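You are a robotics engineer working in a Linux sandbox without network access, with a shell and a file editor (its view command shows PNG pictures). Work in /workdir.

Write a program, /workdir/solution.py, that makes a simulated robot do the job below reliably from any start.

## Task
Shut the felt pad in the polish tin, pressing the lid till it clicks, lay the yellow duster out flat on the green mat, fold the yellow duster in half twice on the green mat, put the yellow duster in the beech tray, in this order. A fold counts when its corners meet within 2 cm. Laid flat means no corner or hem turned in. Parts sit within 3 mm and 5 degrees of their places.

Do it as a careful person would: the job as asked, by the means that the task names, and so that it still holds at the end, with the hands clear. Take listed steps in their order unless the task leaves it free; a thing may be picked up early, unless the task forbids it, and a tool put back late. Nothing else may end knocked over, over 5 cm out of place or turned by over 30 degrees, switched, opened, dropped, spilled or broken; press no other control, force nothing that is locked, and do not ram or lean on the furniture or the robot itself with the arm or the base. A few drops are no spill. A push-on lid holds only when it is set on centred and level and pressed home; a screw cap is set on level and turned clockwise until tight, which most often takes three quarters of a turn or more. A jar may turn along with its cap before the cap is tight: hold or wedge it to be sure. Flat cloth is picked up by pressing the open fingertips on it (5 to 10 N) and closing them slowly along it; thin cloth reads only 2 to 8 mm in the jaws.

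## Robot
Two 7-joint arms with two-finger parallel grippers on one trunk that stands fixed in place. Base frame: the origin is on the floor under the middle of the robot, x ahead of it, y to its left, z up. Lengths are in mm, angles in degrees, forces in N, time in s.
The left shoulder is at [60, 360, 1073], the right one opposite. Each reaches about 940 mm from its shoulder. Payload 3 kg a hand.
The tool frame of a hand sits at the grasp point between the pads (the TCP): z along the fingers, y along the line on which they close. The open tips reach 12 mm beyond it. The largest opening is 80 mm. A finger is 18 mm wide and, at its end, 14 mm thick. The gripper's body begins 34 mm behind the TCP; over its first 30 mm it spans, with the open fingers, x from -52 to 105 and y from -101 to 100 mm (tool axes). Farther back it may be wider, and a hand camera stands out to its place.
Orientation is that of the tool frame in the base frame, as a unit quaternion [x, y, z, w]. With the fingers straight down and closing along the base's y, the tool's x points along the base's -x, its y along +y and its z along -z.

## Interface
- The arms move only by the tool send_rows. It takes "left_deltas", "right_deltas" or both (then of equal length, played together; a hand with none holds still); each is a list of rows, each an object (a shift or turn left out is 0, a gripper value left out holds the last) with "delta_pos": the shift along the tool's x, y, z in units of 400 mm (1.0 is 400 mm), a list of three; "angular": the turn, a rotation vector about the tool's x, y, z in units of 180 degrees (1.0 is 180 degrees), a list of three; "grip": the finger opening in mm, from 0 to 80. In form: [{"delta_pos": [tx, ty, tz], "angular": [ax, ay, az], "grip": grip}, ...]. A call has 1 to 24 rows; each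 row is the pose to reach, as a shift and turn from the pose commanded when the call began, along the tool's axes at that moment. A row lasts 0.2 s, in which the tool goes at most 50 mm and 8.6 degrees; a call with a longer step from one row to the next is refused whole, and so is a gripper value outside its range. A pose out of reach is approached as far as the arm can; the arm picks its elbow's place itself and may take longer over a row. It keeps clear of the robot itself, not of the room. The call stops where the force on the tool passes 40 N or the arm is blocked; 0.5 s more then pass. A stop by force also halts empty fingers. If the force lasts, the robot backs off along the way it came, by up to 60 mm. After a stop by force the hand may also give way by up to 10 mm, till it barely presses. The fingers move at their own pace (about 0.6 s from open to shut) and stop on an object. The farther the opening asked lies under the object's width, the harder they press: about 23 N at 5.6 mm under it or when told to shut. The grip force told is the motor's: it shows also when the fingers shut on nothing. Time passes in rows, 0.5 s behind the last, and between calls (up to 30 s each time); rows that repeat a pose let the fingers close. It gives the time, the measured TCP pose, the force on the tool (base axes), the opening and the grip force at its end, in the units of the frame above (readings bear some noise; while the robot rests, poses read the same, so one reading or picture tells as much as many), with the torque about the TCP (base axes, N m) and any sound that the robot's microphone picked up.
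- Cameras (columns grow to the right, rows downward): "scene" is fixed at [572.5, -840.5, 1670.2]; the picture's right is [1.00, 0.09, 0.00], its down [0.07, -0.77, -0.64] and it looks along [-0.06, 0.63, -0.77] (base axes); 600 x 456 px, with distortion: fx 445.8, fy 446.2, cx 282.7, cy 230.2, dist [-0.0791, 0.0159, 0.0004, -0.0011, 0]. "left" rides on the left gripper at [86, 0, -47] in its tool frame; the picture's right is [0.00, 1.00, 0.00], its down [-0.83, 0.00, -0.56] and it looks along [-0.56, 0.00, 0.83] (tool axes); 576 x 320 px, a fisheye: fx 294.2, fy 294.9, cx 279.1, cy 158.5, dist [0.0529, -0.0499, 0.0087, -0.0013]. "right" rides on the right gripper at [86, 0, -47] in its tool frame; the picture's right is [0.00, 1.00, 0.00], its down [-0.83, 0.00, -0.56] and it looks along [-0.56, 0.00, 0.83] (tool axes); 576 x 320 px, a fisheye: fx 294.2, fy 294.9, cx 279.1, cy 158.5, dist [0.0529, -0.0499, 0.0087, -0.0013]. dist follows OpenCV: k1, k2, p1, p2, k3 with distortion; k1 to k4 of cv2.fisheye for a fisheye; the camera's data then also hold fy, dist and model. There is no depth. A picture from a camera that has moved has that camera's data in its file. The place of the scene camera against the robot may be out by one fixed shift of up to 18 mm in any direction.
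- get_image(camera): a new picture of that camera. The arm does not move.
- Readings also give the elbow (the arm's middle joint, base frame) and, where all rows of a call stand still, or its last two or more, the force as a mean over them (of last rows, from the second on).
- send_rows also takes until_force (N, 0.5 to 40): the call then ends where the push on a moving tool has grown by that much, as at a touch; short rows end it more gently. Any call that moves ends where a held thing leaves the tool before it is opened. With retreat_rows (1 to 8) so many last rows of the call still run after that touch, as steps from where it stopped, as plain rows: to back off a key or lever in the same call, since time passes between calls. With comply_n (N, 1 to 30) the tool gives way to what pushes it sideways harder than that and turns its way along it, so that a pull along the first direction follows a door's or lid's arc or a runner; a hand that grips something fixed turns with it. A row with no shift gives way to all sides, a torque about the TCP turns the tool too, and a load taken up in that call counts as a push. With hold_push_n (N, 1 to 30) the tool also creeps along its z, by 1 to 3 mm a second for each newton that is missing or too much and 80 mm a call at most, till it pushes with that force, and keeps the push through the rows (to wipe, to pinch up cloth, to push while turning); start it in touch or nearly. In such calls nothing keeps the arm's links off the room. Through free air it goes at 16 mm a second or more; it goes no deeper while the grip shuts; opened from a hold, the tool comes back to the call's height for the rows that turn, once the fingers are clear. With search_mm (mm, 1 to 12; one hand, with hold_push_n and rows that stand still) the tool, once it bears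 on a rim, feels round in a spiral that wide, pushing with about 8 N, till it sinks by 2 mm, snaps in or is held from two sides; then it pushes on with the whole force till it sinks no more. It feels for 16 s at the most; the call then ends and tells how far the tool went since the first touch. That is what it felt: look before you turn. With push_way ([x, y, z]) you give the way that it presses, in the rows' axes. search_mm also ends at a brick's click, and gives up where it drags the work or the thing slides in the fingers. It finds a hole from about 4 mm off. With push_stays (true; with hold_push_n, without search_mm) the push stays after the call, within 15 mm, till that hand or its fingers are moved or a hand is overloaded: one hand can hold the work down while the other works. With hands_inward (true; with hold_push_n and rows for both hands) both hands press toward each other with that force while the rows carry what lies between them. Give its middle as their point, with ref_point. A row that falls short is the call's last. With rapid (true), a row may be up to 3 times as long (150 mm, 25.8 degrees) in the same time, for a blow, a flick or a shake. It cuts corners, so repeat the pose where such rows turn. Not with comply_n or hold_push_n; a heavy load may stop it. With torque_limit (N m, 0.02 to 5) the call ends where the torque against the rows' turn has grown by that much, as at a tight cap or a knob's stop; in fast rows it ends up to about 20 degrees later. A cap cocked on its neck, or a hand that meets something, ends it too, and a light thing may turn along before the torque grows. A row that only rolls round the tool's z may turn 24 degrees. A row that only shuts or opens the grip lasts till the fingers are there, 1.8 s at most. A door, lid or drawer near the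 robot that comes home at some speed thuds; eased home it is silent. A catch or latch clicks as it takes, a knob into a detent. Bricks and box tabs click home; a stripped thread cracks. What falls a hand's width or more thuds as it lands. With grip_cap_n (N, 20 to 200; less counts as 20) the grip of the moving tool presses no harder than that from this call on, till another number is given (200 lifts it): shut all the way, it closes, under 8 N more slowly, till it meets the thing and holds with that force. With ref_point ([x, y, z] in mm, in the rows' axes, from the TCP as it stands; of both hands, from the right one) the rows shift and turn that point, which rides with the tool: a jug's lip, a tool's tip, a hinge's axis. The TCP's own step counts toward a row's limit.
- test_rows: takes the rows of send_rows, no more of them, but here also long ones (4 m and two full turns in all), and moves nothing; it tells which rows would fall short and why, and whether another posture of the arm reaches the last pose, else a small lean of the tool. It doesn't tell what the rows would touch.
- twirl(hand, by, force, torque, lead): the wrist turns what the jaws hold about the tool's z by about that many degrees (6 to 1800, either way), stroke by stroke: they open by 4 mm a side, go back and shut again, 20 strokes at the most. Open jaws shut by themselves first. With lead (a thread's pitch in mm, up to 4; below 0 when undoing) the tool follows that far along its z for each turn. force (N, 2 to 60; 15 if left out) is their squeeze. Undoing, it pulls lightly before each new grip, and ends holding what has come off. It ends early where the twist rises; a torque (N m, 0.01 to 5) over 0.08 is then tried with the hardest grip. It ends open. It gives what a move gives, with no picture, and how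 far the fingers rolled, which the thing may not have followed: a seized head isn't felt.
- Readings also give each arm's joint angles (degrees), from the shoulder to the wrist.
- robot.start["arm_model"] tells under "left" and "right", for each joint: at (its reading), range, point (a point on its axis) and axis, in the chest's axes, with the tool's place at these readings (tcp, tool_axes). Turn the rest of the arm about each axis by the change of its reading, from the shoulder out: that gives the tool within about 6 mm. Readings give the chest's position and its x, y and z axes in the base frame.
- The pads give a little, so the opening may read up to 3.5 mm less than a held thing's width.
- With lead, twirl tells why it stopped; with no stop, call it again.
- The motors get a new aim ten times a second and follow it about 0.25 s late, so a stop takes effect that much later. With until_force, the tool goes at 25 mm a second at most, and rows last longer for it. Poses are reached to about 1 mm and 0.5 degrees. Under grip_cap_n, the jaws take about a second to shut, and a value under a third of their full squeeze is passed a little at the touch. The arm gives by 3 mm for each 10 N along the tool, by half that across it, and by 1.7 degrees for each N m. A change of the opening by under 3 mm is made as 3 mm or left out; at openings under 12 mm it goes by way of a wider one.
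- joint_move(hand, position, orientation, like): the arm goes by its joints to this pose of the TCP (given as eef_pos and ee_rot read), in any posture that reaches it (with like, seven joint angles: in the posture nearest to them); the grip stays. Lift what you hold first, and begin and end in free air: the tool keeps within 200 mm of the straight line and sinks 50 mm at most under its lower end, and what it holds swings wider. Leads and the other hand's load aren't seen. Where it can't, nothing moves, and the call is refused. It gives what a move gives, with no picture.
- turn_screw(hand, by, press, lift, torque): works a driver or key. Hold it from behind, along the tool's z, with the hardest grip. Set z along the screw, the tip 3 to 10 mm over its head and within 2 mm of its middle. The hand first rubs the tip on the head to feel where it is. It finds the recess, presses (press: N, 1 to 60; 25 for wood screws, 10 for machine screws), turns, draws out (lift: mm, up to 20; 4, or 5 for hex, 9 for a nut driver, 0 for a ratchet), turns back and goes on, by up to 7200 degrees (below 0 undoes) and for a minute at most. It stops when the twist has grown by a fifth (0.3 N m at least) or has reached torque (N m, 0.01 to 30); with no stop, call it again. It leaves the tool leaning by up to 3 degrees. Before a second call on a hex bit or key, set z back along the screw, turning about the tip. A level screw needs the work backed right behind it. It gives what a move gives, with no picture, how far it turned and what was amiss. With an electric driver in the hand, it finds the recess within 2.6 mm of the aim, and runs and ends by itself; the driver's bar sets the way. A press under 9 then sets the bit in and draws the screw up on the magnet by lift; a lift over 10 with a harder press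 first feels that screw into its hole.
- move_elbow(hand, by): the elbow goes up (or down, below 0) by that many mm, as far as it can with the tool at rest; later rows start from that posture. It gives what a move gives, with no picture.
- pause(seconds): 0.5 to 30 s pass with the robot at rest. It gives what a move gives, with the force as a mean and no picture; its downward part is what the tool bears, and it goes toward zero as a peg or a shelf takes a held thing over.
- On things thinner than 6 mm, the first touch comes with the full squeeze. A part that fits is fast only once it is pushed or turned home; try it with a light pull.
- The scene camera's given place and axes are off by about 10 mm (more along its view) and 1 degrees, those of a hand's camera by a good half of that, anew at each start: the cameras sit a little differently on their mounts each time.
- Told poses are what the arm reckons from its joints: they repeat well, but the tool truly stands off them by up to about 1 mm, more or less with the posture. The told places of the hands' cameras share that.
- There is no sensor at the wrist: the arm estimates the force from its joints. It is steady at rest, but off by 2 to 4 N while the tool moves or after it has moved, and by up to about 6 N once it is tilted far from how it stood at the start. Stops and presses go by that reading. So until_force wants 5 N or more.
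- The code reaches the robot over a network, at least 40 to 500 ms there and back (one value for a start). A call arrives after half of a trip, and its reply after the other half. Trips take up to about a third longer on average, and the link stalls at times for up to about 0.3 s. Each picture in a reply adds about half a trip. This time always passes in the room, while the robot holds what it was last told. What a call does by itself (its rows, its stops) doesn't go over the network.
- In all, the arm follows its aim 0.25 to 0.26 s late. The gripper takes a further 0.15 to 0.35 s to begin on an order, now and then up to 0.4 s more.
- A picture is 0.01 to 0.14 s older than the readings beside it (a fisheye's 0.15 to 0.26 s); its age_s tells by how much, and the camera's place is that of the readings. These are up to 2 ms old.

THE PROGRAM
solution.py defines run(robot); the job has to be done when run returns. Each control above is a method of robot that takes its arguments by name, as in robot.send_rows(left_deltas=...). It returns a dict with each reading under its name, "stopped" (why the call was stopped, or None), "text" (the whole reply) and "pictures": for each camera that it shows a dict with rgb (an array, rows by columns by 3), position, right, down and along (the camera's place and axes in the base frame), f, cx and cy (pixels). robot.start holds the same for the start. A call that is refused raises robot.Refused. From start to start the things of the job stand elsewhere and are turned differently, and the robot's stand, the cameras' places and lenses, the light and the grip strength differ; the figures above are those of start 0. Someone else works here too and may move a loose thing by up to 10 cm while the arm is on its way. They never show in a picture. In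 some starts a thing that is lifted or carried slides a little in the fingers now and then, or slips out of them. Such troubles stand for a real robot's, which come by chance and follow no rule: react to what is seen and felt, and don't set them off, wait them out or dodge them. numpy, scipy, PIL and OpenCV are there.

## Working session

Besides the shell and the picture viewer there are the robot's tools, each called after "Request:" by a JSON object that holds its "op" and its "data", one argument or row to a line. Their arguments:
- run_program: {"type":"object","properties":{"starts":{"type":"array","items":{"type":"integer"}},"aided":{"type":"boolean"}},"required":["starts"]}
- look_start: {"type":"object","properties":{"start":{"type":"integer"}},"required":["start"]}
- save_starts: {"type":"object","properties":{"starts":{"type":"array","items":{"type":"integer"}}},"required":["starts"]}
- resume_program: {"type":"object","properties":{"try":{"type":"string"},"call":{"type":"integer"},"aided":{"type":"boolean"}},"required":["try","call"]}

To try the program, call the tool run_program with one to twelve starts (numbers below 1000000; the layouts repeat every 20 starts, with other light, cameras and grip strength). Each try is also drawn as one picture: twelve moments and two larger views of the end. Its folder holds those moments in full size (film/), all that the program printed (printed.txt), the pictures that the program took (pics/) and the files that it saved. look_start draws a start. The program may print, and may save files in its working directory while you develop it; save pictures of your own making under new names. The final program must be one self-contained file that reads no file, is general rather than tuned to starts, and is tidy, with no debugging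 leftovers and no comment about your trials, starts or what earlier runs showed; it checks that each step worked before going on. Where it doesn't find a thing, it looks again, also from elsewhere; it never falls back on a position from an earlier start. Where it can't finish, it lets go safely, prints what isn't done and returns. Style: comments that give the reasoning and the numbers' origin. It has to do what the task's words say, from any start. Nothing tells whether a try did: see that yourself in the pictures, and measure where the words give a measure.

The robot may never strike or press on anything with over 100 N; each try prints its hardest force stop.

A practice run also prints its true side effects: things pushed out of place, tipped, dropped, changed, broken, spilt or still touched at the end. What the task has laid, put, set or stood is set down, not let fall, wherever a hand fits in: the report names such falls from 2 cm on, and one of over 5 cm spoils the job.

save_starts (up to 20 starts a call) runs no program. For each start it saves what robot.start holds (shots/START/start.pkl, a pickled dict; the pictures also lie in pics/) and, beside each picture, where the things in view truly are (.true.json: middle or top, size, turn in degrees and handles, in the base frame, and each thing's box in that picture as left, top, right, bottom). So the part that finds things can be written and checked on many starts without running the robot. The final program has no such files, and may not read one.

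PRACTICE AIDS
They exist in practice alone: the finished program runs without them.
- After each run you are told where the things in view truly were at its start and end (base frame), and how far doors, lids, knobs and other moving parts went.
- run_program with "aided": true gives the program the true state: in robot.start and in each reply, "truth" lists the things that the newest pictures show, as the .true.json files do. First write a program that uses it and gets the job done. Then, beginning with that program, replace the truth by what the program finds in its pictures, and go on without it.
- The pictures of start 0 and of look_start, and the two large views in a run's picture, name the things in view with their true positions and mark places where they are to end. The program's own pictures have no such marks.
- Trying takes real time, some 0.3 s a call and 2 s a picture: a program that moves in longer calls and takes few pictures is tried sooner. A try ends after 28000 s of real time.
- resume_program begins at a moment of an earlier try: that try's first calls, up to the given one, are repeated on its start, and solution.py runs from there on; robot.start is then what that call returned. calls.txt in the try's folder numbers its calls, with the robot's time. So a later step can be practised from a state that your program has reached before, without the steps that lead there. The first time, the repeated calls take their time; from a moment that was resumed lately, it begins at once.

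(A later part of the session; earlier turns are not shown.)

Request:
{"op": "run_program", "data": {
  "starts": [420,421,422,423,424,426,427,428,439,449,459,469]
}}

```text
start 420: the program ran to its end; ended at 489 s after 309 calls; force stops 0; side effects: none; picture: runs/128_start420/film.png
truly, at the start (base frame, mm): polish tin middle [829.0, -362.0, 760.0], turned -110.0 degrees; felt pad middle [712.0, -320.0, 749.0], turned -162.0 degrees; red tin lid middle [707.0, -505.0, 748.0], turned 169.0 degrees; yellow duster middle [519.0, 265.0, 761.0], its own corners [[399.0, 204.0, 761.0], [348.0, 266.0, 761.0], [642.0, 328.0, 749.0], [691.0, 262.0, 761.0]], 37% lying open; green mat top [538.0, -50.0, 740.0], turned -90.0 degrees; beech tray top [441.0, -396.0, 746.0], turned -89.0 degrees; polished walnut board middle [527.0, 191.0, 750.0], turned -87.0 degrees; beech tray middle [441.0, -396.0, 753.0], turned -89.0 degrees; raised ash panel middle [563.0, 435.0, 808.0], turned -90.0 degrees; raised ash panel middle [633.0, 435.0, 808.0], turned -90.0 degrees; oak end rail middle [418.0, 410.0, 750.0], turned -91.0 degrees
truly, at the end (base frame, mm): polish tin middle [831.0, -361.0, 760.0], turned -110.0 degrees; red tin lid middle [831.0, -361.0, 778.0], turned 172.0 degrees; yellow duster middle [441.0, -396.0, 751.0], its own corners [[365.0, -464.0, 752.0], [361.0, -462.0, 750.0], [364.0, -469.0, 748.0], [366.0, -461.0, 747.0]], 27% lying open; green mat top [538.0, -50.0, 740.0], turned -90.0 degrees; beech tray top [441.0, -395.0, 746.0], turned -89.0 degrees; polished walnut board middle [527.0, 191.0, 750.0], turned -87.0 degrees; raised ash panel middle [563.0, 435.0, 808.0], turned -90.0 degrees; oak end rail middle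 [418.0, 410.0, 750.0], turned -91.0 degrees; raised ash panel middle [633.0, 435.0, 808.0], turned -90.0 degrees; beech tray middle [441.0, -395.0, 753.0], turned -89.0 degrees; oak double grooved rail middle [418.0, 480.0, 750.0], turned -88.0 degrees
Done.

start 421: the program ran to its end; ended at 631 s after 332 calls; force stops 0; side effects: none; picture: runs/128_start421/film.png
truly, at the start (base frame, mm): polish tin middle [684.0, -244.0, 760.0], turned 18.0 degrees; felt pad middle [670.0, -432.0, 749.0], turned -178.0 degrees; red tin lid middle [686.0, -353.0, 748.0], turned 117.0 degrees; yellow duster middle [523.0, 222.0, 765.0], its own corners [[390.0, 195.0, 761.0], [358.0, 270.0, 761.0], [658.0, 253.0, 774.0], [687.0, 171.0, 761.0]], 37% lying open; green mat top [488.0, 0.0, 740.0], turned -90.0 degrees; beech tray top [422.0, -323.0, 746.0], turned -76.0 degrees; beech tray middle [422.0, -323.0, 753.0], turned -76.0 degrees; polished walnut board middle [523.0, 223.0, 750.0], turned -103.0 degrees; raised ash panel middle [583.0, 485.0, 808.0], turned -90.0 degrees; raised ash panel middle [513.0, 485.0, 808.0], turned -90.0 degrees; oak end rail middle [368.0, 460.0, 750.0], turned -91.0 degrees
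truly, at the end (base frame, mm): polish tin middle [686.0, -244.0, 760.0], turned 19.0 degrees; red tin lid middle [686.0, -244.0, 778.0], turned 117.0 degrees; yellow duster middle [423.0, -324.0, 751.0], its own corners [[368.0, -409.0, 752.0], [361.0, -409.0, 750.0], [365.0, -413.0, 748.0], [366.0, -405.0, 747.0]], 27% lying open; green mat top [488.0, 0.0, 740.0], turned -90.0 degrees; beech tray top [421.0, -325.0, 746.0], turned -77.0 degrees; polished walnut board middle [521.0, 248.0, 750.0], turned -97.0 degrees; raised ash panel middle [513.0, 485.0, 808.0], turned -90.0 degrees; beech tray middle [421.0, -325.0, 753.0], turned -77.0 degrees; raised ash panel middle [583.0, 485.0, 808.0], turned -90.0 degrees; oak end rail middle [368.0, 460.0, 750.0], turned -91.0 degrees; oak double grooved rail middle [368.0, 530.0, 750.0], turned -88.0 degrees
Done.

start 422: the program ran to its end; ended at 597 s after 339 calls; force stops 0; side effects: none; picture: runs/128_start422/film.png
truly, at the start (base frame, mm): polish tin middle [648.0, -238.0, 760.0], turned -177.0 degrees; felt pad middle [789.0, -361.0, 749.0], turned 129.0 degrees; red tin lid middle [788.0, -214.0, 748.0], turned 75.0 degrees; yellow duster middle [517.0, 312.0, 758.0], its own corners [[400.0, 253.0, 743.0], [348.0, 318.0, 741.0], [640.0, 371.0, 746.0], [684.0, 299.0, 744.0]], 36% lying open; green mat top [538.0, 0.0, 740.0], turned -90.0 degrees; beech tray top [462.0, -288.0, 746.0], turned -80.0 degrees; beech tray middle [462.0, -288.0, 753.0], turned -80.0 degrees; polished walnut board middle [607.0, 222.0, 750.0], turned -108.0 degrees; raised ash panel middle [563.0, 485.0, 808.0], turned -90.0 degrees; raised ash panel middle [633.0, 485.0, 808.0], turned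 -90.0 degrees
truly, at the end (base frame, mm): polish tin middle [647.0, -237.0, 760.0], turned -177.0 degrees; red tin lid middle [647.0, -237.0, 778.0], turned 75.0 degrees; yellow duster middle [461.0, -286.0, 751.0], its own corners [[399.0, -365.0, 754.0], [396.0, -365.0, 751.0], [396.0, -369.0, 749.0], [397.0, -365.0, 747.0]], 27% lying open; green mat top [538.0, 0.0, 740.0], turned -90.0 degrees; beech tray top [461.0, -287.0, 746.0], turned -80.0 degrees; polished walnut board middle [606.0, 255.0, 750.0], turned -100.0 degrees; raised ash panel middle [563.0, 485.0, 808.0], turned -90.0 degrees; oak end rail middle [418.0, 460.0, 750.0], turned -91.0 degrees; raised ash panel middle [633.0, 485.0, 808.0], turned -90.0 degrees; beech tray middle [461.0, -287.0, 753.0], turned -80.0 degrees; oak double grooved rail middle [418.0, 530.0, 750.0], turned -88.0 degrees
Done.

start 423: the program ran to its end; ended at 586 s after 363 calls; force stops 0; side effects: none; picture: runs/128_start423/film.png
truly, at the start (base frame, mm): polish tin middle [797.0, -227.0, 760.0], turned -96.0 degrees; felt pad middle [684.0, -434.0, 749.0], turned 109.0 degrees; red tin lid middle [732.0, -544.0, 748.0], turned -136.0 degrees; yellow duster middle [570.0, 139.0, 765.0], its own corners [[476.0, 42.0, 761.0], [407.0, 86.0, 761.0], [665.0, 239.0, 774.0], [735.0, 188.0, 761.0]], 38% lying open; green mat top [538.0, -100.0, 740.0], turned -90.0 degrees; beech tray top [509.0, -421.0, 746.0], turned -93.0 degrees; polished walnut board middle [570.0, 139.0, 750.0], turned -69.0 degrees; raised ash panel middle [633.0, 385.0, 808.0], turned -90.0 degrees; beech tray middle [509.0, -421.0, 753.0], turned -93.0 degrees; raised ash panel middle [563.0, 385.0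, 808.0], turned -90.0 degrees; oak end rail middle [418.0, 360.0, 750.0], turned -91.0 degrees
truly, at the end (base frame, mm): polish tin middle [799.0, -226.0, 760.0], turned -97.0 degrees; red tin lid middle [799.0, -226.0, 778.0], turned -141.0 degrees; yellow duster middle [511.0, -421.0, 751.0], its own corners [[434.0, -486.0, 752.0], [428.0, -483.0, 750.0], [432.0, -488.0, 748.0], [432.0, -484.0, 747.0]], 27% lying open; green mat top [538.0, -100.0, 740.0], turned -90.0 degrees; beech tray top [509.0, -422.0, 746.0], turned -93.0 degrees; polished walnut board middle [568.0, 165.0, 750.0], turned -76.0 degrees; raised ash panel middle [563.0, 385.0, 808.0], turned -90.0 degrees; oak end rail middle [418.0, 360.0, 750.0], turned -91.0 degrees; raised ash panel middle [633.0, 385.0, 808.0], turned -90.0 degrees; beech tray middle [509.0, -422.0, 753.0], turned -93.0 degrees; oak double grooved rail middle [418.0, 430.0, 750.0], turned -88.0 degrees
Trying again: a move was stopped (stopped in row 4 (right hand): the held thing left the tool; the commanded pose is now the measured one).
Done.

start 424: the program ran to its end; ended at 561 s after 368 calls; force stops 0; side effects: none; picture: runs/128_start424/film.png
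truly, at the start (base frame, mm): polish tin middle [816.0, -486.0, 760.0], turned -64.0 degrees; felt pad middle [892.0, -272.0, 749.0], turned 143.0 degrees; red tin lid middle [689.0, -586.0, 748.0], turned 69.0 degrees; yellow duster middle [569.0, 218.0, 755.0], its own corners [[449.0, 163.0, 741.0], [400.0, 226.0, 741.0], [692.0, 273.0, 743.0], [737.0, 203.0, 753.0]], 38% lying open; green mat top [588.0, -100.0, 740.0], turned -90.0 degrees; beech tray top [566.0, -325.0, 746.0], turned -69.0 degrees; polished walnut board middle [705.0, 117.0, 750.0], turned -109.0 degrees; raised ash panel middle [613.0, 385.0, 808.0], turned -90.0 degrees; raised ash panel middle [683.0, 385.0, 808.0], turned -90.0 degrees; oak end rail middle [468.0, 360.0, 750.0], turned -91.0 degrees; oak double grooved rail middle [468.0, 430.0, 750.0], turned -88.0 degrees
truly, at the end (base frame, mm): polish tin middle [820.0, -492.0, 760.0], turned -66.0 degrees; red tin lid middle [820.0, -492.0, 778.0], turned 65.0 degrees; yellow duster middle [570.0, -325.0, 751.0], its own corners [[522.0, -414.0, 752.0], [516.0, -414.0, 750.0], [519.0, -418.0, 749.0], [520.0, -411.0, 747.0]], 27% lying open; green mat top [588.0, -100.0, 740.0], turned -90.0 degrees; beech tray top [566.0, -324.0, 746.0], turned -69.0 degrees; raised ash panel middle [613.0, 385.0, 808.0], turned -90.0 degrees; oak end rail middle [468.0, 360.0, 750.0], turned -91.0 degrees; polished walnut board middle [707.0, 154.0, 750.0], turned -100.0 degrees; raised ash panel middle [683.0, 385.0, 808.0], turned -90.0 degrees; oak double grooved rail middle [468.0, 430.0, 750.0], turned -88.0 degrees; beech tray middle [566.0, -324.0, 753.0], turned -69.0 degrees; oak end rail middle [468.0, 500.0, 750.0], turned -85.0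 degrees
Trying again: a move was stopped (stopped in row 1 (right hand): the held thing left the tool; the commanded pose is now the measured one).
Done.

start 426: the program ran to its end; ended at 546 s after 335 calls; force stops 0; side effects: none; picture: runs/128_start426/film.png
truly, at the start (base frame, mm): polish tin middle [787.0, -346.0, 760.0], turned 105.0 degrees; felt pad middle [702.0, -525.0, 749.0], turned -6.0 degrees; red tin lid middle [544.0, -532.0, 748.0], turned 169.0 degrees; yellow duster middle [516.0, 184.0, 765.0], its own corners [[393.0, 129.0, 761.0], [346.0, 195.0, 761.0], [642.0, 242.0, 773.0], [688.0, 169.0, 761.0]], 37% lying open; green mat top [538.0, -100.0, 740.0], turned -90.0 degrees; beech tray top [520.0, -326.0, 746.0], turned -94.0 degrees; polished walnut board middle [509.0, 154.0, 750.0], turned -97.0 degrees; beech tray middle [520.0, -326.0, 753.0], turned -94.0 degrees; raised ash panel middle [633.0, 385.0, 808.0], turned -90.0 degrees; raised ash panel middle [563.0, 385.0, 808.0], turned -90.0 degrees; oak end rail middle [418.0, 360.0, 750.0], turned -91.0 degrees
truly, at the end (base frame, mm): polish tin middle [789.0, -346.0, 760.0], turned 106.0 degrees; red tin lid middle [789.0, -346.0, 778.0], turned 174.0 degrees; yellow duster middle [519.0, -327.0, 751.0], its own corners [[441.0, -391.0, 752.0], [438.0, -390.0, 750.0], [436.0, -395.0, 748.0], [439.0, -388.0, 747.0]], 27% lying open; green mat top [538.0, -100.0, 740.0], turned -90.0 degrees; beech tray top [517.0, -327.0, 746.0], turned -94.0 degrees; polished walnut board middle [509.0, 154.0, 750.0], turned -97.0 degrees; raised ash panel middle [563.0, 385.0, 808.0], turned -90.0 degrees; oak end rail middle [418.0, 360.0, 750.0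], turned -91.0 degrees; raised ash panel middle [633.0, 385.0, 808.0], turned -90.0 degrees; oak double grooved rail middle [418.0, 430.0, 750.0], turned -88.0 degrees; beech tray middle [517.0, -327.0, 753.0], turned -94.0 degrees; oak end rail middle [418.0, 500.0, 750.0], turned -85.0 degrees
Done.

start 427: the program ran to its end; ended at 553 s after 329 calls; force stops 0; side effects: none; picture: runs/128_start427/film.png
truly, at the start (base frame, mm): polish tin middle [642.0, -272.0, 760.0], turned -67.0 degrees; felt pad middle [783.0, -170.0, 749.0], turned 77.0 degrees; red tin lid middle [829.0, -428.0, 748.0], turned -153.0 degrees; yellow duster middle [524.0, 241.0, 765.0], its own corners [[401.0, 184.0, 761.0], [354.0, 247.0, 759.0], [649.0, 301.0, 774.0], [696.0, 228.0, 761.0]], 37% lying open; green mat top [538.0, -50.0, 740.0], turned -90.0 degrees; beech tray top [449.0, -333.0, 746.0], turned -82.0 degrees; polished walnut board middle [555.0, 231.0, 750.0], turned -93.0 degrees; raised ash panel middle [633.0, 435.0, 808.0], turned -90.0 degrees; raised ash panel middle [563.0, 435.0, 808.0], turned -90.0 degrees; oak end rail middle [418.0, 410.0, 750.0], turned -91.0 degrees
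truly, at the end (base frame, mm): polish tin middle [642.0, -272.0, 760.0], turned -67.0 degrees; red tin lid middle [642.0, -272.0, 778.0], turned -148.0 degrees; yellow duster middle [447.0, -334.0, 751.0], its own corners [[384.0, -414.0, 752.0], [380.0, -413.0, 750.0], [380.0, -417.0, 749.0], [380.0, -410.0, 747.0]], 27% lying open; green mat top [538.0, -50.0, 740.0], turned -90.0 degrees; beech tray top [449.0, -334.0, 746.0], turned -82.0 degrees; polished walnut board middle [555.0, 231.0, 750.0], turned -93.0 degrees; raised ash panel middle [563.0, 435.0, 808.0], turned -90.0 degrees; oak end rail middle [418.0, 410.0, 750.0], turned -91.0 degrees; raised ash panel middle [633.0, 435.0, 808.0], turned -90.0 degrees; beech tray middle [449.0, -334.0, 753.0], turned -82.0 degrees; oak double grooved rail middle [418.0, 480.0, 750.0], turned -88.0 degrees
Done.

start 428: the program ran to its end; ended at 501 s after 316 calls; force stops 0; side effects: none; picture: runs/128_start428/film.png
truly, at the start (base frame, mm): polish tin middle [658.0, -255.0, 760.0], turned 92.0 degrees; felt pad middle [835.0, -171.0, 749.0], turned -136.0 degrees; red tin lid middle [684.0, -372.0, 748.0], turned 119.0 degrees; yellow duster middle [528.0, 341.0, 765.0], its own corners [[409.0, 275.0, 761.0], [357.0, 336.0, 760.0], [648.0, 410.0, 774.0], [700.0, 341.0, 761.0]], 37% lying open; green mat top [538.0, 50.0, 740.0], turned -90.0 degrees; beech tray top [474.0, -224.0, 746.0], turned -101.0 degrees; beech tray middle [474.0, -224.0, 753.0], turned -101.0 degrees; polished walnut board middle [559.0, 340.0, 750.0], turned -97.0 degrees
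truly, at the end (base frame, mm): polish tin middle [658.0, -255.0, 760.0], turned 92.0 degrees; red tin lid middle [658.0, -255.0, 778.0], turned 119.0 degrees; yellow duster middle [473.0, -226.0, 751.0], its own corners [[387.0, -288.0, 751.0], [384.0, -286.0, 748.0], [384.0, -279.0, 748.0], [390.0, -273.0, 747.0]], 27% lying open; green mat top [538.0, 50.0, 740.0], turned -90.0 degrees; beech tray top [474.0, -225.0, 746.0], turned -101.0 degrees; polished walnut board middle [559.0, 340.0, 750.0], turned -97.0 degrees; raised ash panel middle [563.0, 535.0, 808.0], turned -90.0 degrees; oak end rail middle [418.0, 510.0, 750.0], turned -91.0 degrees; raised ash panel middle [633.0, 535.0, 808.0], turned -90.0 degrees; beech tray middle [474.0, -225.0, 753.0], turned -101.0 degrees; oak double grooved rail middle [418.0, 580.0, 750.0], turned -88.0 degrees
Done.

start 439: the program ran to its end; ended at 522 s after 325 calls; force stops 0; side effects: none; picture: runs/128_start439/film.png
truly, at the start (base frame, mm): polish tin middle [762.0, -146.0, 760.0], turned -77.0 degrees; felt pad middle [617.0, -244.0, 749.0], turned 105.0 degrees; red tin lid middle [609.0, -365.0, 748.0], turned -1.0 degrees; yellow duster middle [522.0, 332.0, 764.0], its own corners [[398.0, 279.0, 761.0], [357.0, 342.0, 741.0], [648.0, 390.0, 773.0], [694.0, 317.0, 761.0]], 36% lying open; green mat top [538.0, 50.0, 740.0], turned -90.0 degrees; beech tray top [443.0, -187.0, 746.0], turned -94.0 degrees; beech tray middle [443.0, -187.0, 753.0], turned -94.0 degrees; polished walnut board middle [586.0, 320.0, 750.0], turned -105.0 degrees; raised ash panel middle [563.0, 535.0, 808.0], turned -90.0 degrees; raised ash panel middle [633.0, 535.0, 808.0], turned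 -90.0 degrees
truly, at the end (base frame, mm): polish tin middle [764.0, -146.0, 760.0], turned -77.0 degrees; red tin lid middle [764.0, -146.0, 778.0], turned -4.0 degrees; yellow duster middle [446.0, -188.0, 751.0], its own corners [[368.0, -253.0, 752.0], [364.0, -252.0, 750.0], [363.0, -255.0, 749.0], [365.0, -247.0, 747.0]], 27% lying open; green mat top [538.0, 50.0, 740.0], turned -90.0 degrees; beech tray top [443.0, -188.0, 746.0], turned -94.0 degrees; polished walnut board middle [586.0, 320.0, 750.0], turned -105.0 degrees; raised ash panel middle [563.0, 535.0, 808.0], turned -90.0 degrees; oak end rail middle [418.0, 510.0, 750.0], turned -91.0 degrees; raised ash panel middle [633.0, 535.0, 808.0], turned -90.0 degrees; beech tray middle [443.0, -188.0, 753.0], turned -94.0 degrees; oak double grooved rail middle [418.0, 580.0, 750.0], turned -88.0 degrees; oak end rail middle [418.0, 650.0, 750.0], turned -85.0 degrees
Done.

start 449: the program ran to its end; ended at 506 s after 326 calls; force stops 0; side effects: none; picture: runs/128_start449/film.png
truly, at the start (base frame, mm): polish tin middle [825.0, -203.0, 760.0], turned 124.0 degrees; felt pad middle [878.0, -327.0, 749.0], turned 42.0 degrees; red tin lid middle [808.0, -504.0, 748.0], turned -78.0 degrees; yellow duster middle [567.0, 180.0, 759.0], its own corners [[451.0, 122.0, 741.0], [397.0, 184.0, 741.0], [690.0, 242.0, 772.0], [739.0, 171.0, 761.0]], 37% lying open; green mat top [588.0, -100.0, 740.0], turned -90.0 degrees; beech tray top [521.0, -360.0, 746.0], turned -72.0 degrees; beech tray middle [521.0, -360.0, 753.0], turned -72.0 degrees; raised ash panel middle [613.0, 385.0, 808.0], turned -90.0 degrees; raised ash panel middle [683.0, 385.0, 808.0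], turned -90.0 degrees; polished walnut board middle [701.0, 149.0, 750.0], turned -95.0 degrees; oak end rail middle [468.0, 360.0, 750.0], turned -91.0 degrees; oak double grooved rail middle [468.0, 430.0, 750.0], turned -88.0 degrees
truly, at the end (base frame, mm): polish tin middle [827.0, -202.0, 760.0], turned 123.0 degrees; red tin lid middle [827.0, -202.0, 778.0], turned -76.0 degrees; yellow duster middle [523.0, -358.0, 751.0], its own corners [[474.0, -446.0, 752.0], [469.0, -448.0, 750.0], [469.0, -451.0, 749.0], [471.0, -443.0, 747.0]], 27% lying open; green mat top [588.0, -100.0, 740.0], turned -90.0 degrees; beech tray top [520.0, -360.0, 746.0], turned -72.0 degrees; polished walnut board middle [701.0, 149.0, 750.0], turned -95.0 degrees; oak end rail middle [468.0, 360.0, 750.0], turned -91.0 degrees; raised ash panel middle [613.0, 385.0, 808.0], turned -90.0 degrees; beech tray middle [520.0, -360.0, 753.0], turned -72.0 degrees; raised ash panel middle [683.0, 385.0, 808.0], turned -90.0 degrees; oak double grooved rail middle [468.0, 430.0, 750.0], turned -88.0 degrees
Done.

start 459: the program ran to its end; ended at 642 s after 352 calls; force stops 0; side effects: none; picture: runs/128_start459/film.png
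truly, at the start (base frame, mm): polish tin middle [762.0, -146.0, 760.0], turned -77.0 degrees; felt pad middle [617.0, -244.0, 749.0], turned 105.0 degrees; red tin lid middle [609.0, -365.0, 748.0], turned -1.0 degrees; yellow duster middle [522.0, 333.0, 764.0], its own corners [[398.0, 279.0, 761.0], [357.0, 342.0, 741.0], [648.0, 390.0, 773.0], [694.0, 318.0, 761.0]], 36% lying open; green mat top [538.0, 50.0, 740.0], turned -90.0 degrees; beech tray top [443.0, -186.0, 746.0], turned -94.0 degrees; beech tray middle [443.0, -186.0, 753.0], turned -94.0 degrees; polished walnut board middle [586.0, 320.0, 750.0], turned -105.0 degrees; raised ash panel middle [563.0, 535.0, 808.0], turned -90.0 degrees; oak end rail middle [418.0, 510.0, 750.0], turned -91.0 degrees; raised ash panel middle [633.0, 535.0, 808.0], turned -90.0 degrees
truly, at the end (base frame, mm): polish tin middle [764.0, -144.0, 760.0], turned -77.0 degrees; red tin lid middle [764.0, -144.0, 778.0], turned -12.0 degrees; yellow duster middle [444.0, -186.0, 751.0], its own corners [[367.0, -253.0, 753.0], [361.0, -251.0, 751.0], [362.0, -253.0, 747.0], [364.0, -244.0, 747.0]], 27% lying open; green mat top [538.0, 50.0, 740.0], turned -90.0 degrees; beech tray top [444.0, -187.0, 746.0], turned -94.0 degrees; polished walnut board middle [586.0, 320.0, 750.0], turned -105.0 degrees; raised ash panel middle [563.0, 535.0, 808.0], turned -90.0 degrees; oak end rail middle [418.0, 510.0, 750.0], turned -91.0 degrees; raised ash panel middle [633.0, 535.0, 808.0], turned -90.0 degrees; beech tray middle [444.0, -187.0, 753.0], turned -94.0 degrees; oak double grooved rail middle [418.0, 580.0, 750.0], turned -88.0 degrees; oak end rail middle [418.0, 650.0, 750.0], turned -85.0 degrees
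Trying again: a move was stopped (stopped in row 7 (right hand): the held thing left the tool; the commanded pose is now the measured one).
Trying again: a move was stopped (stopped in row 4 (right hand): the held thing left the tool; the commanded pose is now the measured one).
Done.

start 469: the program ran to its end; ended at 513 s after 333 calls; force stops 0; side effects: none; picture: runs/128_start469/film.png
truly, at the start (base frame, mm): polish tin middle [825.0, -203.0, 760.0], turned 124.0 degrees; felt pad middle [878.0, -327.0, 749.0], turned 42.0 degrees; red tin lid middle [808.0, -504.0, 748.0], turned -78.0 degrees; yellow duster middle [567.0, 180.0, 759.0], its own corners [[451.0, 122.0, 741.0], [397.0, 184.0, 741.0], [690.0, 242.0, 772.0], [739.0, 171.0, 761.0]], 37% lying open; green mat top [588.0, -100.0, 740.0], turned -90.0 degrees; beech tray top [521.0, -360.0, 746.0], turned -72.0 degrees; raised ash panel middle [613.0, 385.0, 808.0], turned -90.0 degrees; polished walnut board middle [701.0, 149.0, 750.0], turned -95.0 degrees; raised ash panel middle [683.0, 385.0, 808.0], turned -90.0 degrees; oak end rail middle [468.0, 360.0, 750.0], turned -91.0 degrees; oak double grooved rail middle [468.0, 430.0, 750.0], turned -88.0 degrees
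truly, at the end (base frame, mm): polish tin middle [825.0, -205.0, 760.0], turned 124.0 degrees; red tin lid middle [825.0, -205.0, 778.0], turned -75.0 degrees; yellow duster middle [521.0, -360.0, 751.0], its own corners [[470.0, -450.0, 751.0], [465.0, -449.0, 750.0], [466.0, -452.0, 749.0], [468.0, -444.0, 747.0]], 28% lying open; green mat top [588.0, -100.0, 740.0], turned -90.0 degrees; beech tray top [520.0, -360.0, 746.0], turned -72.0 degrees; polished walnut board middle [701.0, 149.0, 750.0], turned -95.0 degrees; oak end rail middle [468.0, 360.0, 750.0], turned -91.0 degrees; raised ash panel middle [613.0, 385.0, 808.0], turned -90.0 degrees; beech tray middle [520.0, -360.0, 753.0], turned -72.0 degrees; raised ash panel middle [683.0, 385.0, 808.0], turned -90.0 degrees; oak double grooved rail middle [468.0, 430.0, 750.0], turned -88.0 degrees
Done.
```

```bash
cd /workdir && python dev/audit.py 128; for s in 423 424 459; do echo == $s; cat runs/128_start$s/printed.txt; grep -n -i "left the tool\|thud" runs/128_start$s/calls.txt | cut -c1-260; done; head -c 1500 runs/128_start459/calls.txt; ls runs/128_start459
```

```text
128_start420 | 1.01 sides [303, 306, 310, 303] inmat 22 | 0.52 sides [315, 153, 312, 150] inmat 16 | 0.27 sides [160, 148, 156, 151] inmat 57 | 0.23 sides [139, 159, 129, 156]
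128_start421 | 0.99 sides [303, 306, 307, 301] inmat 18 | 0.51 sides [312, 153, 307, 148] inmat 14 | 0.26 sides [157, 156, 154, 151] inmat 96 | 0.27 sides [144, 159, 160, 158]
128_start422 | 1.01 sides [304, 304, 309, 303] inmat 14 | 0.52 sides [312, 153, 312, 148] inmat 12 | 0.27 sides [157, 160, 151, 153] inmat 93 | 0.28 sides [156, 153, 163, 161]
128_start423 | 1.00 sides [303, 303, 310, 303] inmat 13 | 0.51 sides [313, 151, 310, 145] inmat 16 | 0.27 sides [165, 159, 151, 149] inmat 55 | 0.28 sides [153, 158, 150, 161]
128_start424 | 1.00 sides [301, 304, 309, 301] inmat 16 | 0.52 sides [315, 151, 310, 147] inmat 14 | 0.26 sides [153, 147, 153, 150] inmat 63 | 0.28 sides [157, 154, 155, 156]
128_start426 | 1.00 sides [304, 306, 309, 301] inmat 18 | 0.51 sides [313, 153, 309, 148] inmat 19 | 0.27 sides [159, 160, 153, 151] inmat 57 | 0.28 sides [159, 153, 162, 162]
128_start427 | 1.00 sides [303, 304, 307, 301] inmat 35 | 0.52 sides [312, 153, 309, 150] inmat 26 | 0.27 sides [160, 156, 154, 150] inmat 45 | 0.28 sides [158, 153, 160, 160]
128_start428 | 0.99 sides [301, 306, 309, 300] inmat 34 | 0.52 sides [312, 153, 312, 148] inmat 28 | 0.26 sides [157, 138, 162, 153] inmat 95 | 0.28 sides [167, 154, 157, 152]
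128_start439 | 1.00 sides [303, 306, 307, 304] inmat 19 | 0.52 sides [315, 151, 310, 148] inmat 12 | 0.26 sides [155, 147, 154, 151] inmat 96 | 0.28 sides [159, 151, 164, 148]
128_start449 | 1.00 sides [303, 301, 309, 301] inmat 20 | 0.52 sides [315, 150, 312, 148] inmat 18 | 0.27 sides [157, 154, 154, 151] inmat 57 | 0.28 sides [157, 155, 163, 161]
128_start459 | 1.00 sides [304, 303, 307, 301] inmat 18 | 0.52 sides [316, 153, 310, 147] inmat 10 | 0.26 sides [156, 144, 151, 151] inmat 97 | 0.28 sides [158, 153, 158, 159]
128_start469 | 1.01 sides [306, 304, 309, 301] inmat 19 | 0.52 sides [315, 151, 312, 145] inmat 16 | 0.26 sides [157, 153, 153, 151] inmat 58 | 0.28 sides [157, 156, 159, 159]
== 423
Trying again: a move was stopped (stopped in row 4 (right hand): the held thing left the tool; the commanded pose is now the measured one).
Done.
== 424
Trying again: a move was stopped (stopped in row 1 (right hand): the held thing left the tool; the commanded pose is now the measured one).
Done.
== 459
Trying again: a move was stopped (stopped in row 7 (right hand): the held thing left the tool; the commanded pose is now the measured one).
Trying again: a move was stopped (stopped in row 4 (right hand): the held thing left the tool; the commanded pose is now the measured one).
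Done.
1 2.3 s send_rows
2 3.7 s pause
3 4.1 s get_image
4 5.6 s pause
5 6.0 s get_image
6 9.7 s send_rows
7 13.6 s send_rows
8 14.9 s pause
9 15.3 s get_image
10 18.6 s send_rows
11 20.0 s pause
12 20.4 s get_image
13 23.2 s send_rows
14 24.6 s pause
15 24.9 s get_image
16 28.6 s send_rows
17 30.0 s pause
18 30.4 s get_image
19 32.9 s send_rows
20 34.2 s pause
21 34.6 s get_image
22 37.9 s send_rows
23 42.8 s send_rows
24 44.2 s pause
25 44.5 s get_image
26 47.8 s send_rows
27 49.2 s pause
28 49.6 s get_image
29 52.0 s send_rows
30 53.4 s pause
31 53.8 s get_image
32 57.5 s send_rows
33 58.9 s pause
34 59.3 s get_image
35 62.0 s send_rows
36 63.3 s pause
37 63.7 s get_image
38 67.6 s send_rows
39 69.0 s pause
40 69.4 s get_image
41 71.5 s send_rows
42 72.9 s pause
43 73.2 s get_image
44 74.6 s send_rows
45 76.0 s pause
46 76.4 s get_image
47 77.7 s send_rows
48 79.1 s pause
49 79.5 s get_image
50 81.3 s send_rows
51 84.0 s send_rows
52 85.3 s pause
53 85.7 s get_image
54 87.2 s send_rows
55 88.3 s send_rows
56 90.8 s send_rows
57 92.7 s send_rows
58 94.0 s send_rows
59 97.3 s send_rows
60 98.7 s pause
61 99.1 s get_image
62 100.7 s send_rows
63 101.8 s send_rows
64 102.8 s send_rows
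65 104.7 s send_rows
66 106.1 s pause
67 106.4 s get_image
68 108.1 s send_rows
69 110.0 s send_rows
70 111.3 s send_rows
71 112.6 s pause
72 113.0 s get_image
73 114.7 s send_rows
74 117.5 s send_rows
75 118.9 s pause
76 119.3 s get_image
77 120.7 s send_rows
78 122.0 s send_rows
79 124.4 s send_rows
8calls.txt
film
film.png
pics
printed.txt
solution.py
```

View /workdir/runs/128_start459/film.png

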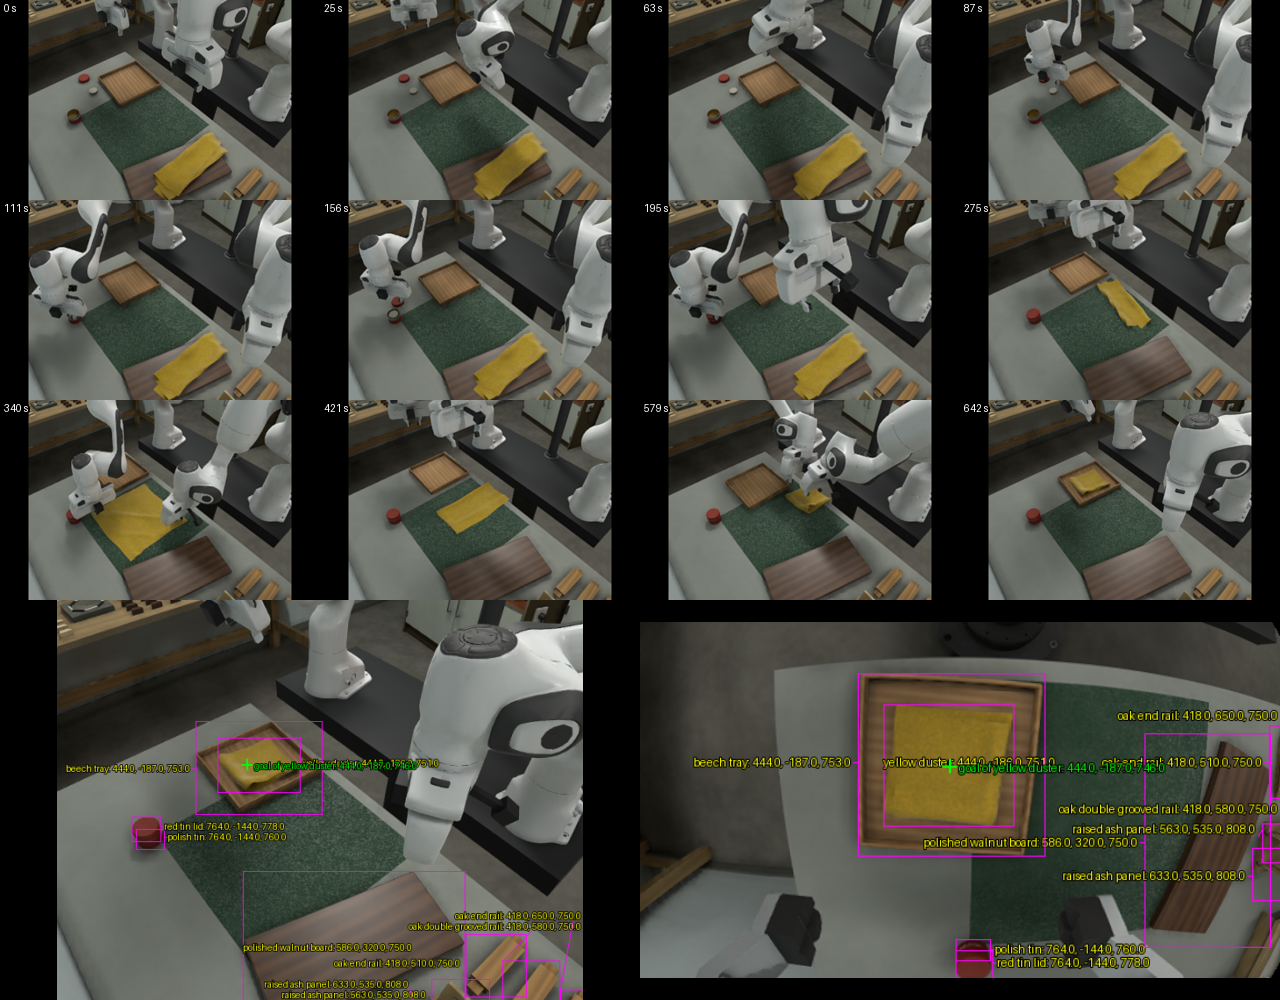

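```bash
cd /workdir && cat > dev/slips.py <<'E'
import sys,glob,re
from PIL import Image, ImageDraw
rows=[]
for s in sys.argv[2:]:
    fs=sorted(glob.glob(f'runs/{sys.argv[1]}_start{s}/pics/*right.png'))
    fs=[f for f in fs if not f.split('/')[-1].startswith('000')][6:30]
    rows.append((s,fs))
W,H=192,107
im=Image.new('RGB',(W*8,H*3*len(rows)))
d=ImageDraw.Draw(im)
for r,(s,fs) in enumerate(rows):
    for i,f in enumerate(fs):
        x,y=(i%8)*W,(r*3+i//8)*H
        im.paste(Image.open(f).resize((W,H)),(x,y)); d.text((x+2,y+2),s+' '+f.split('/')[-1][:3],fill=(255,0,0))
im.save('viz/slips.png')
E
python dev/slips.py 128 423 424 459
```

```text
(no output)
```

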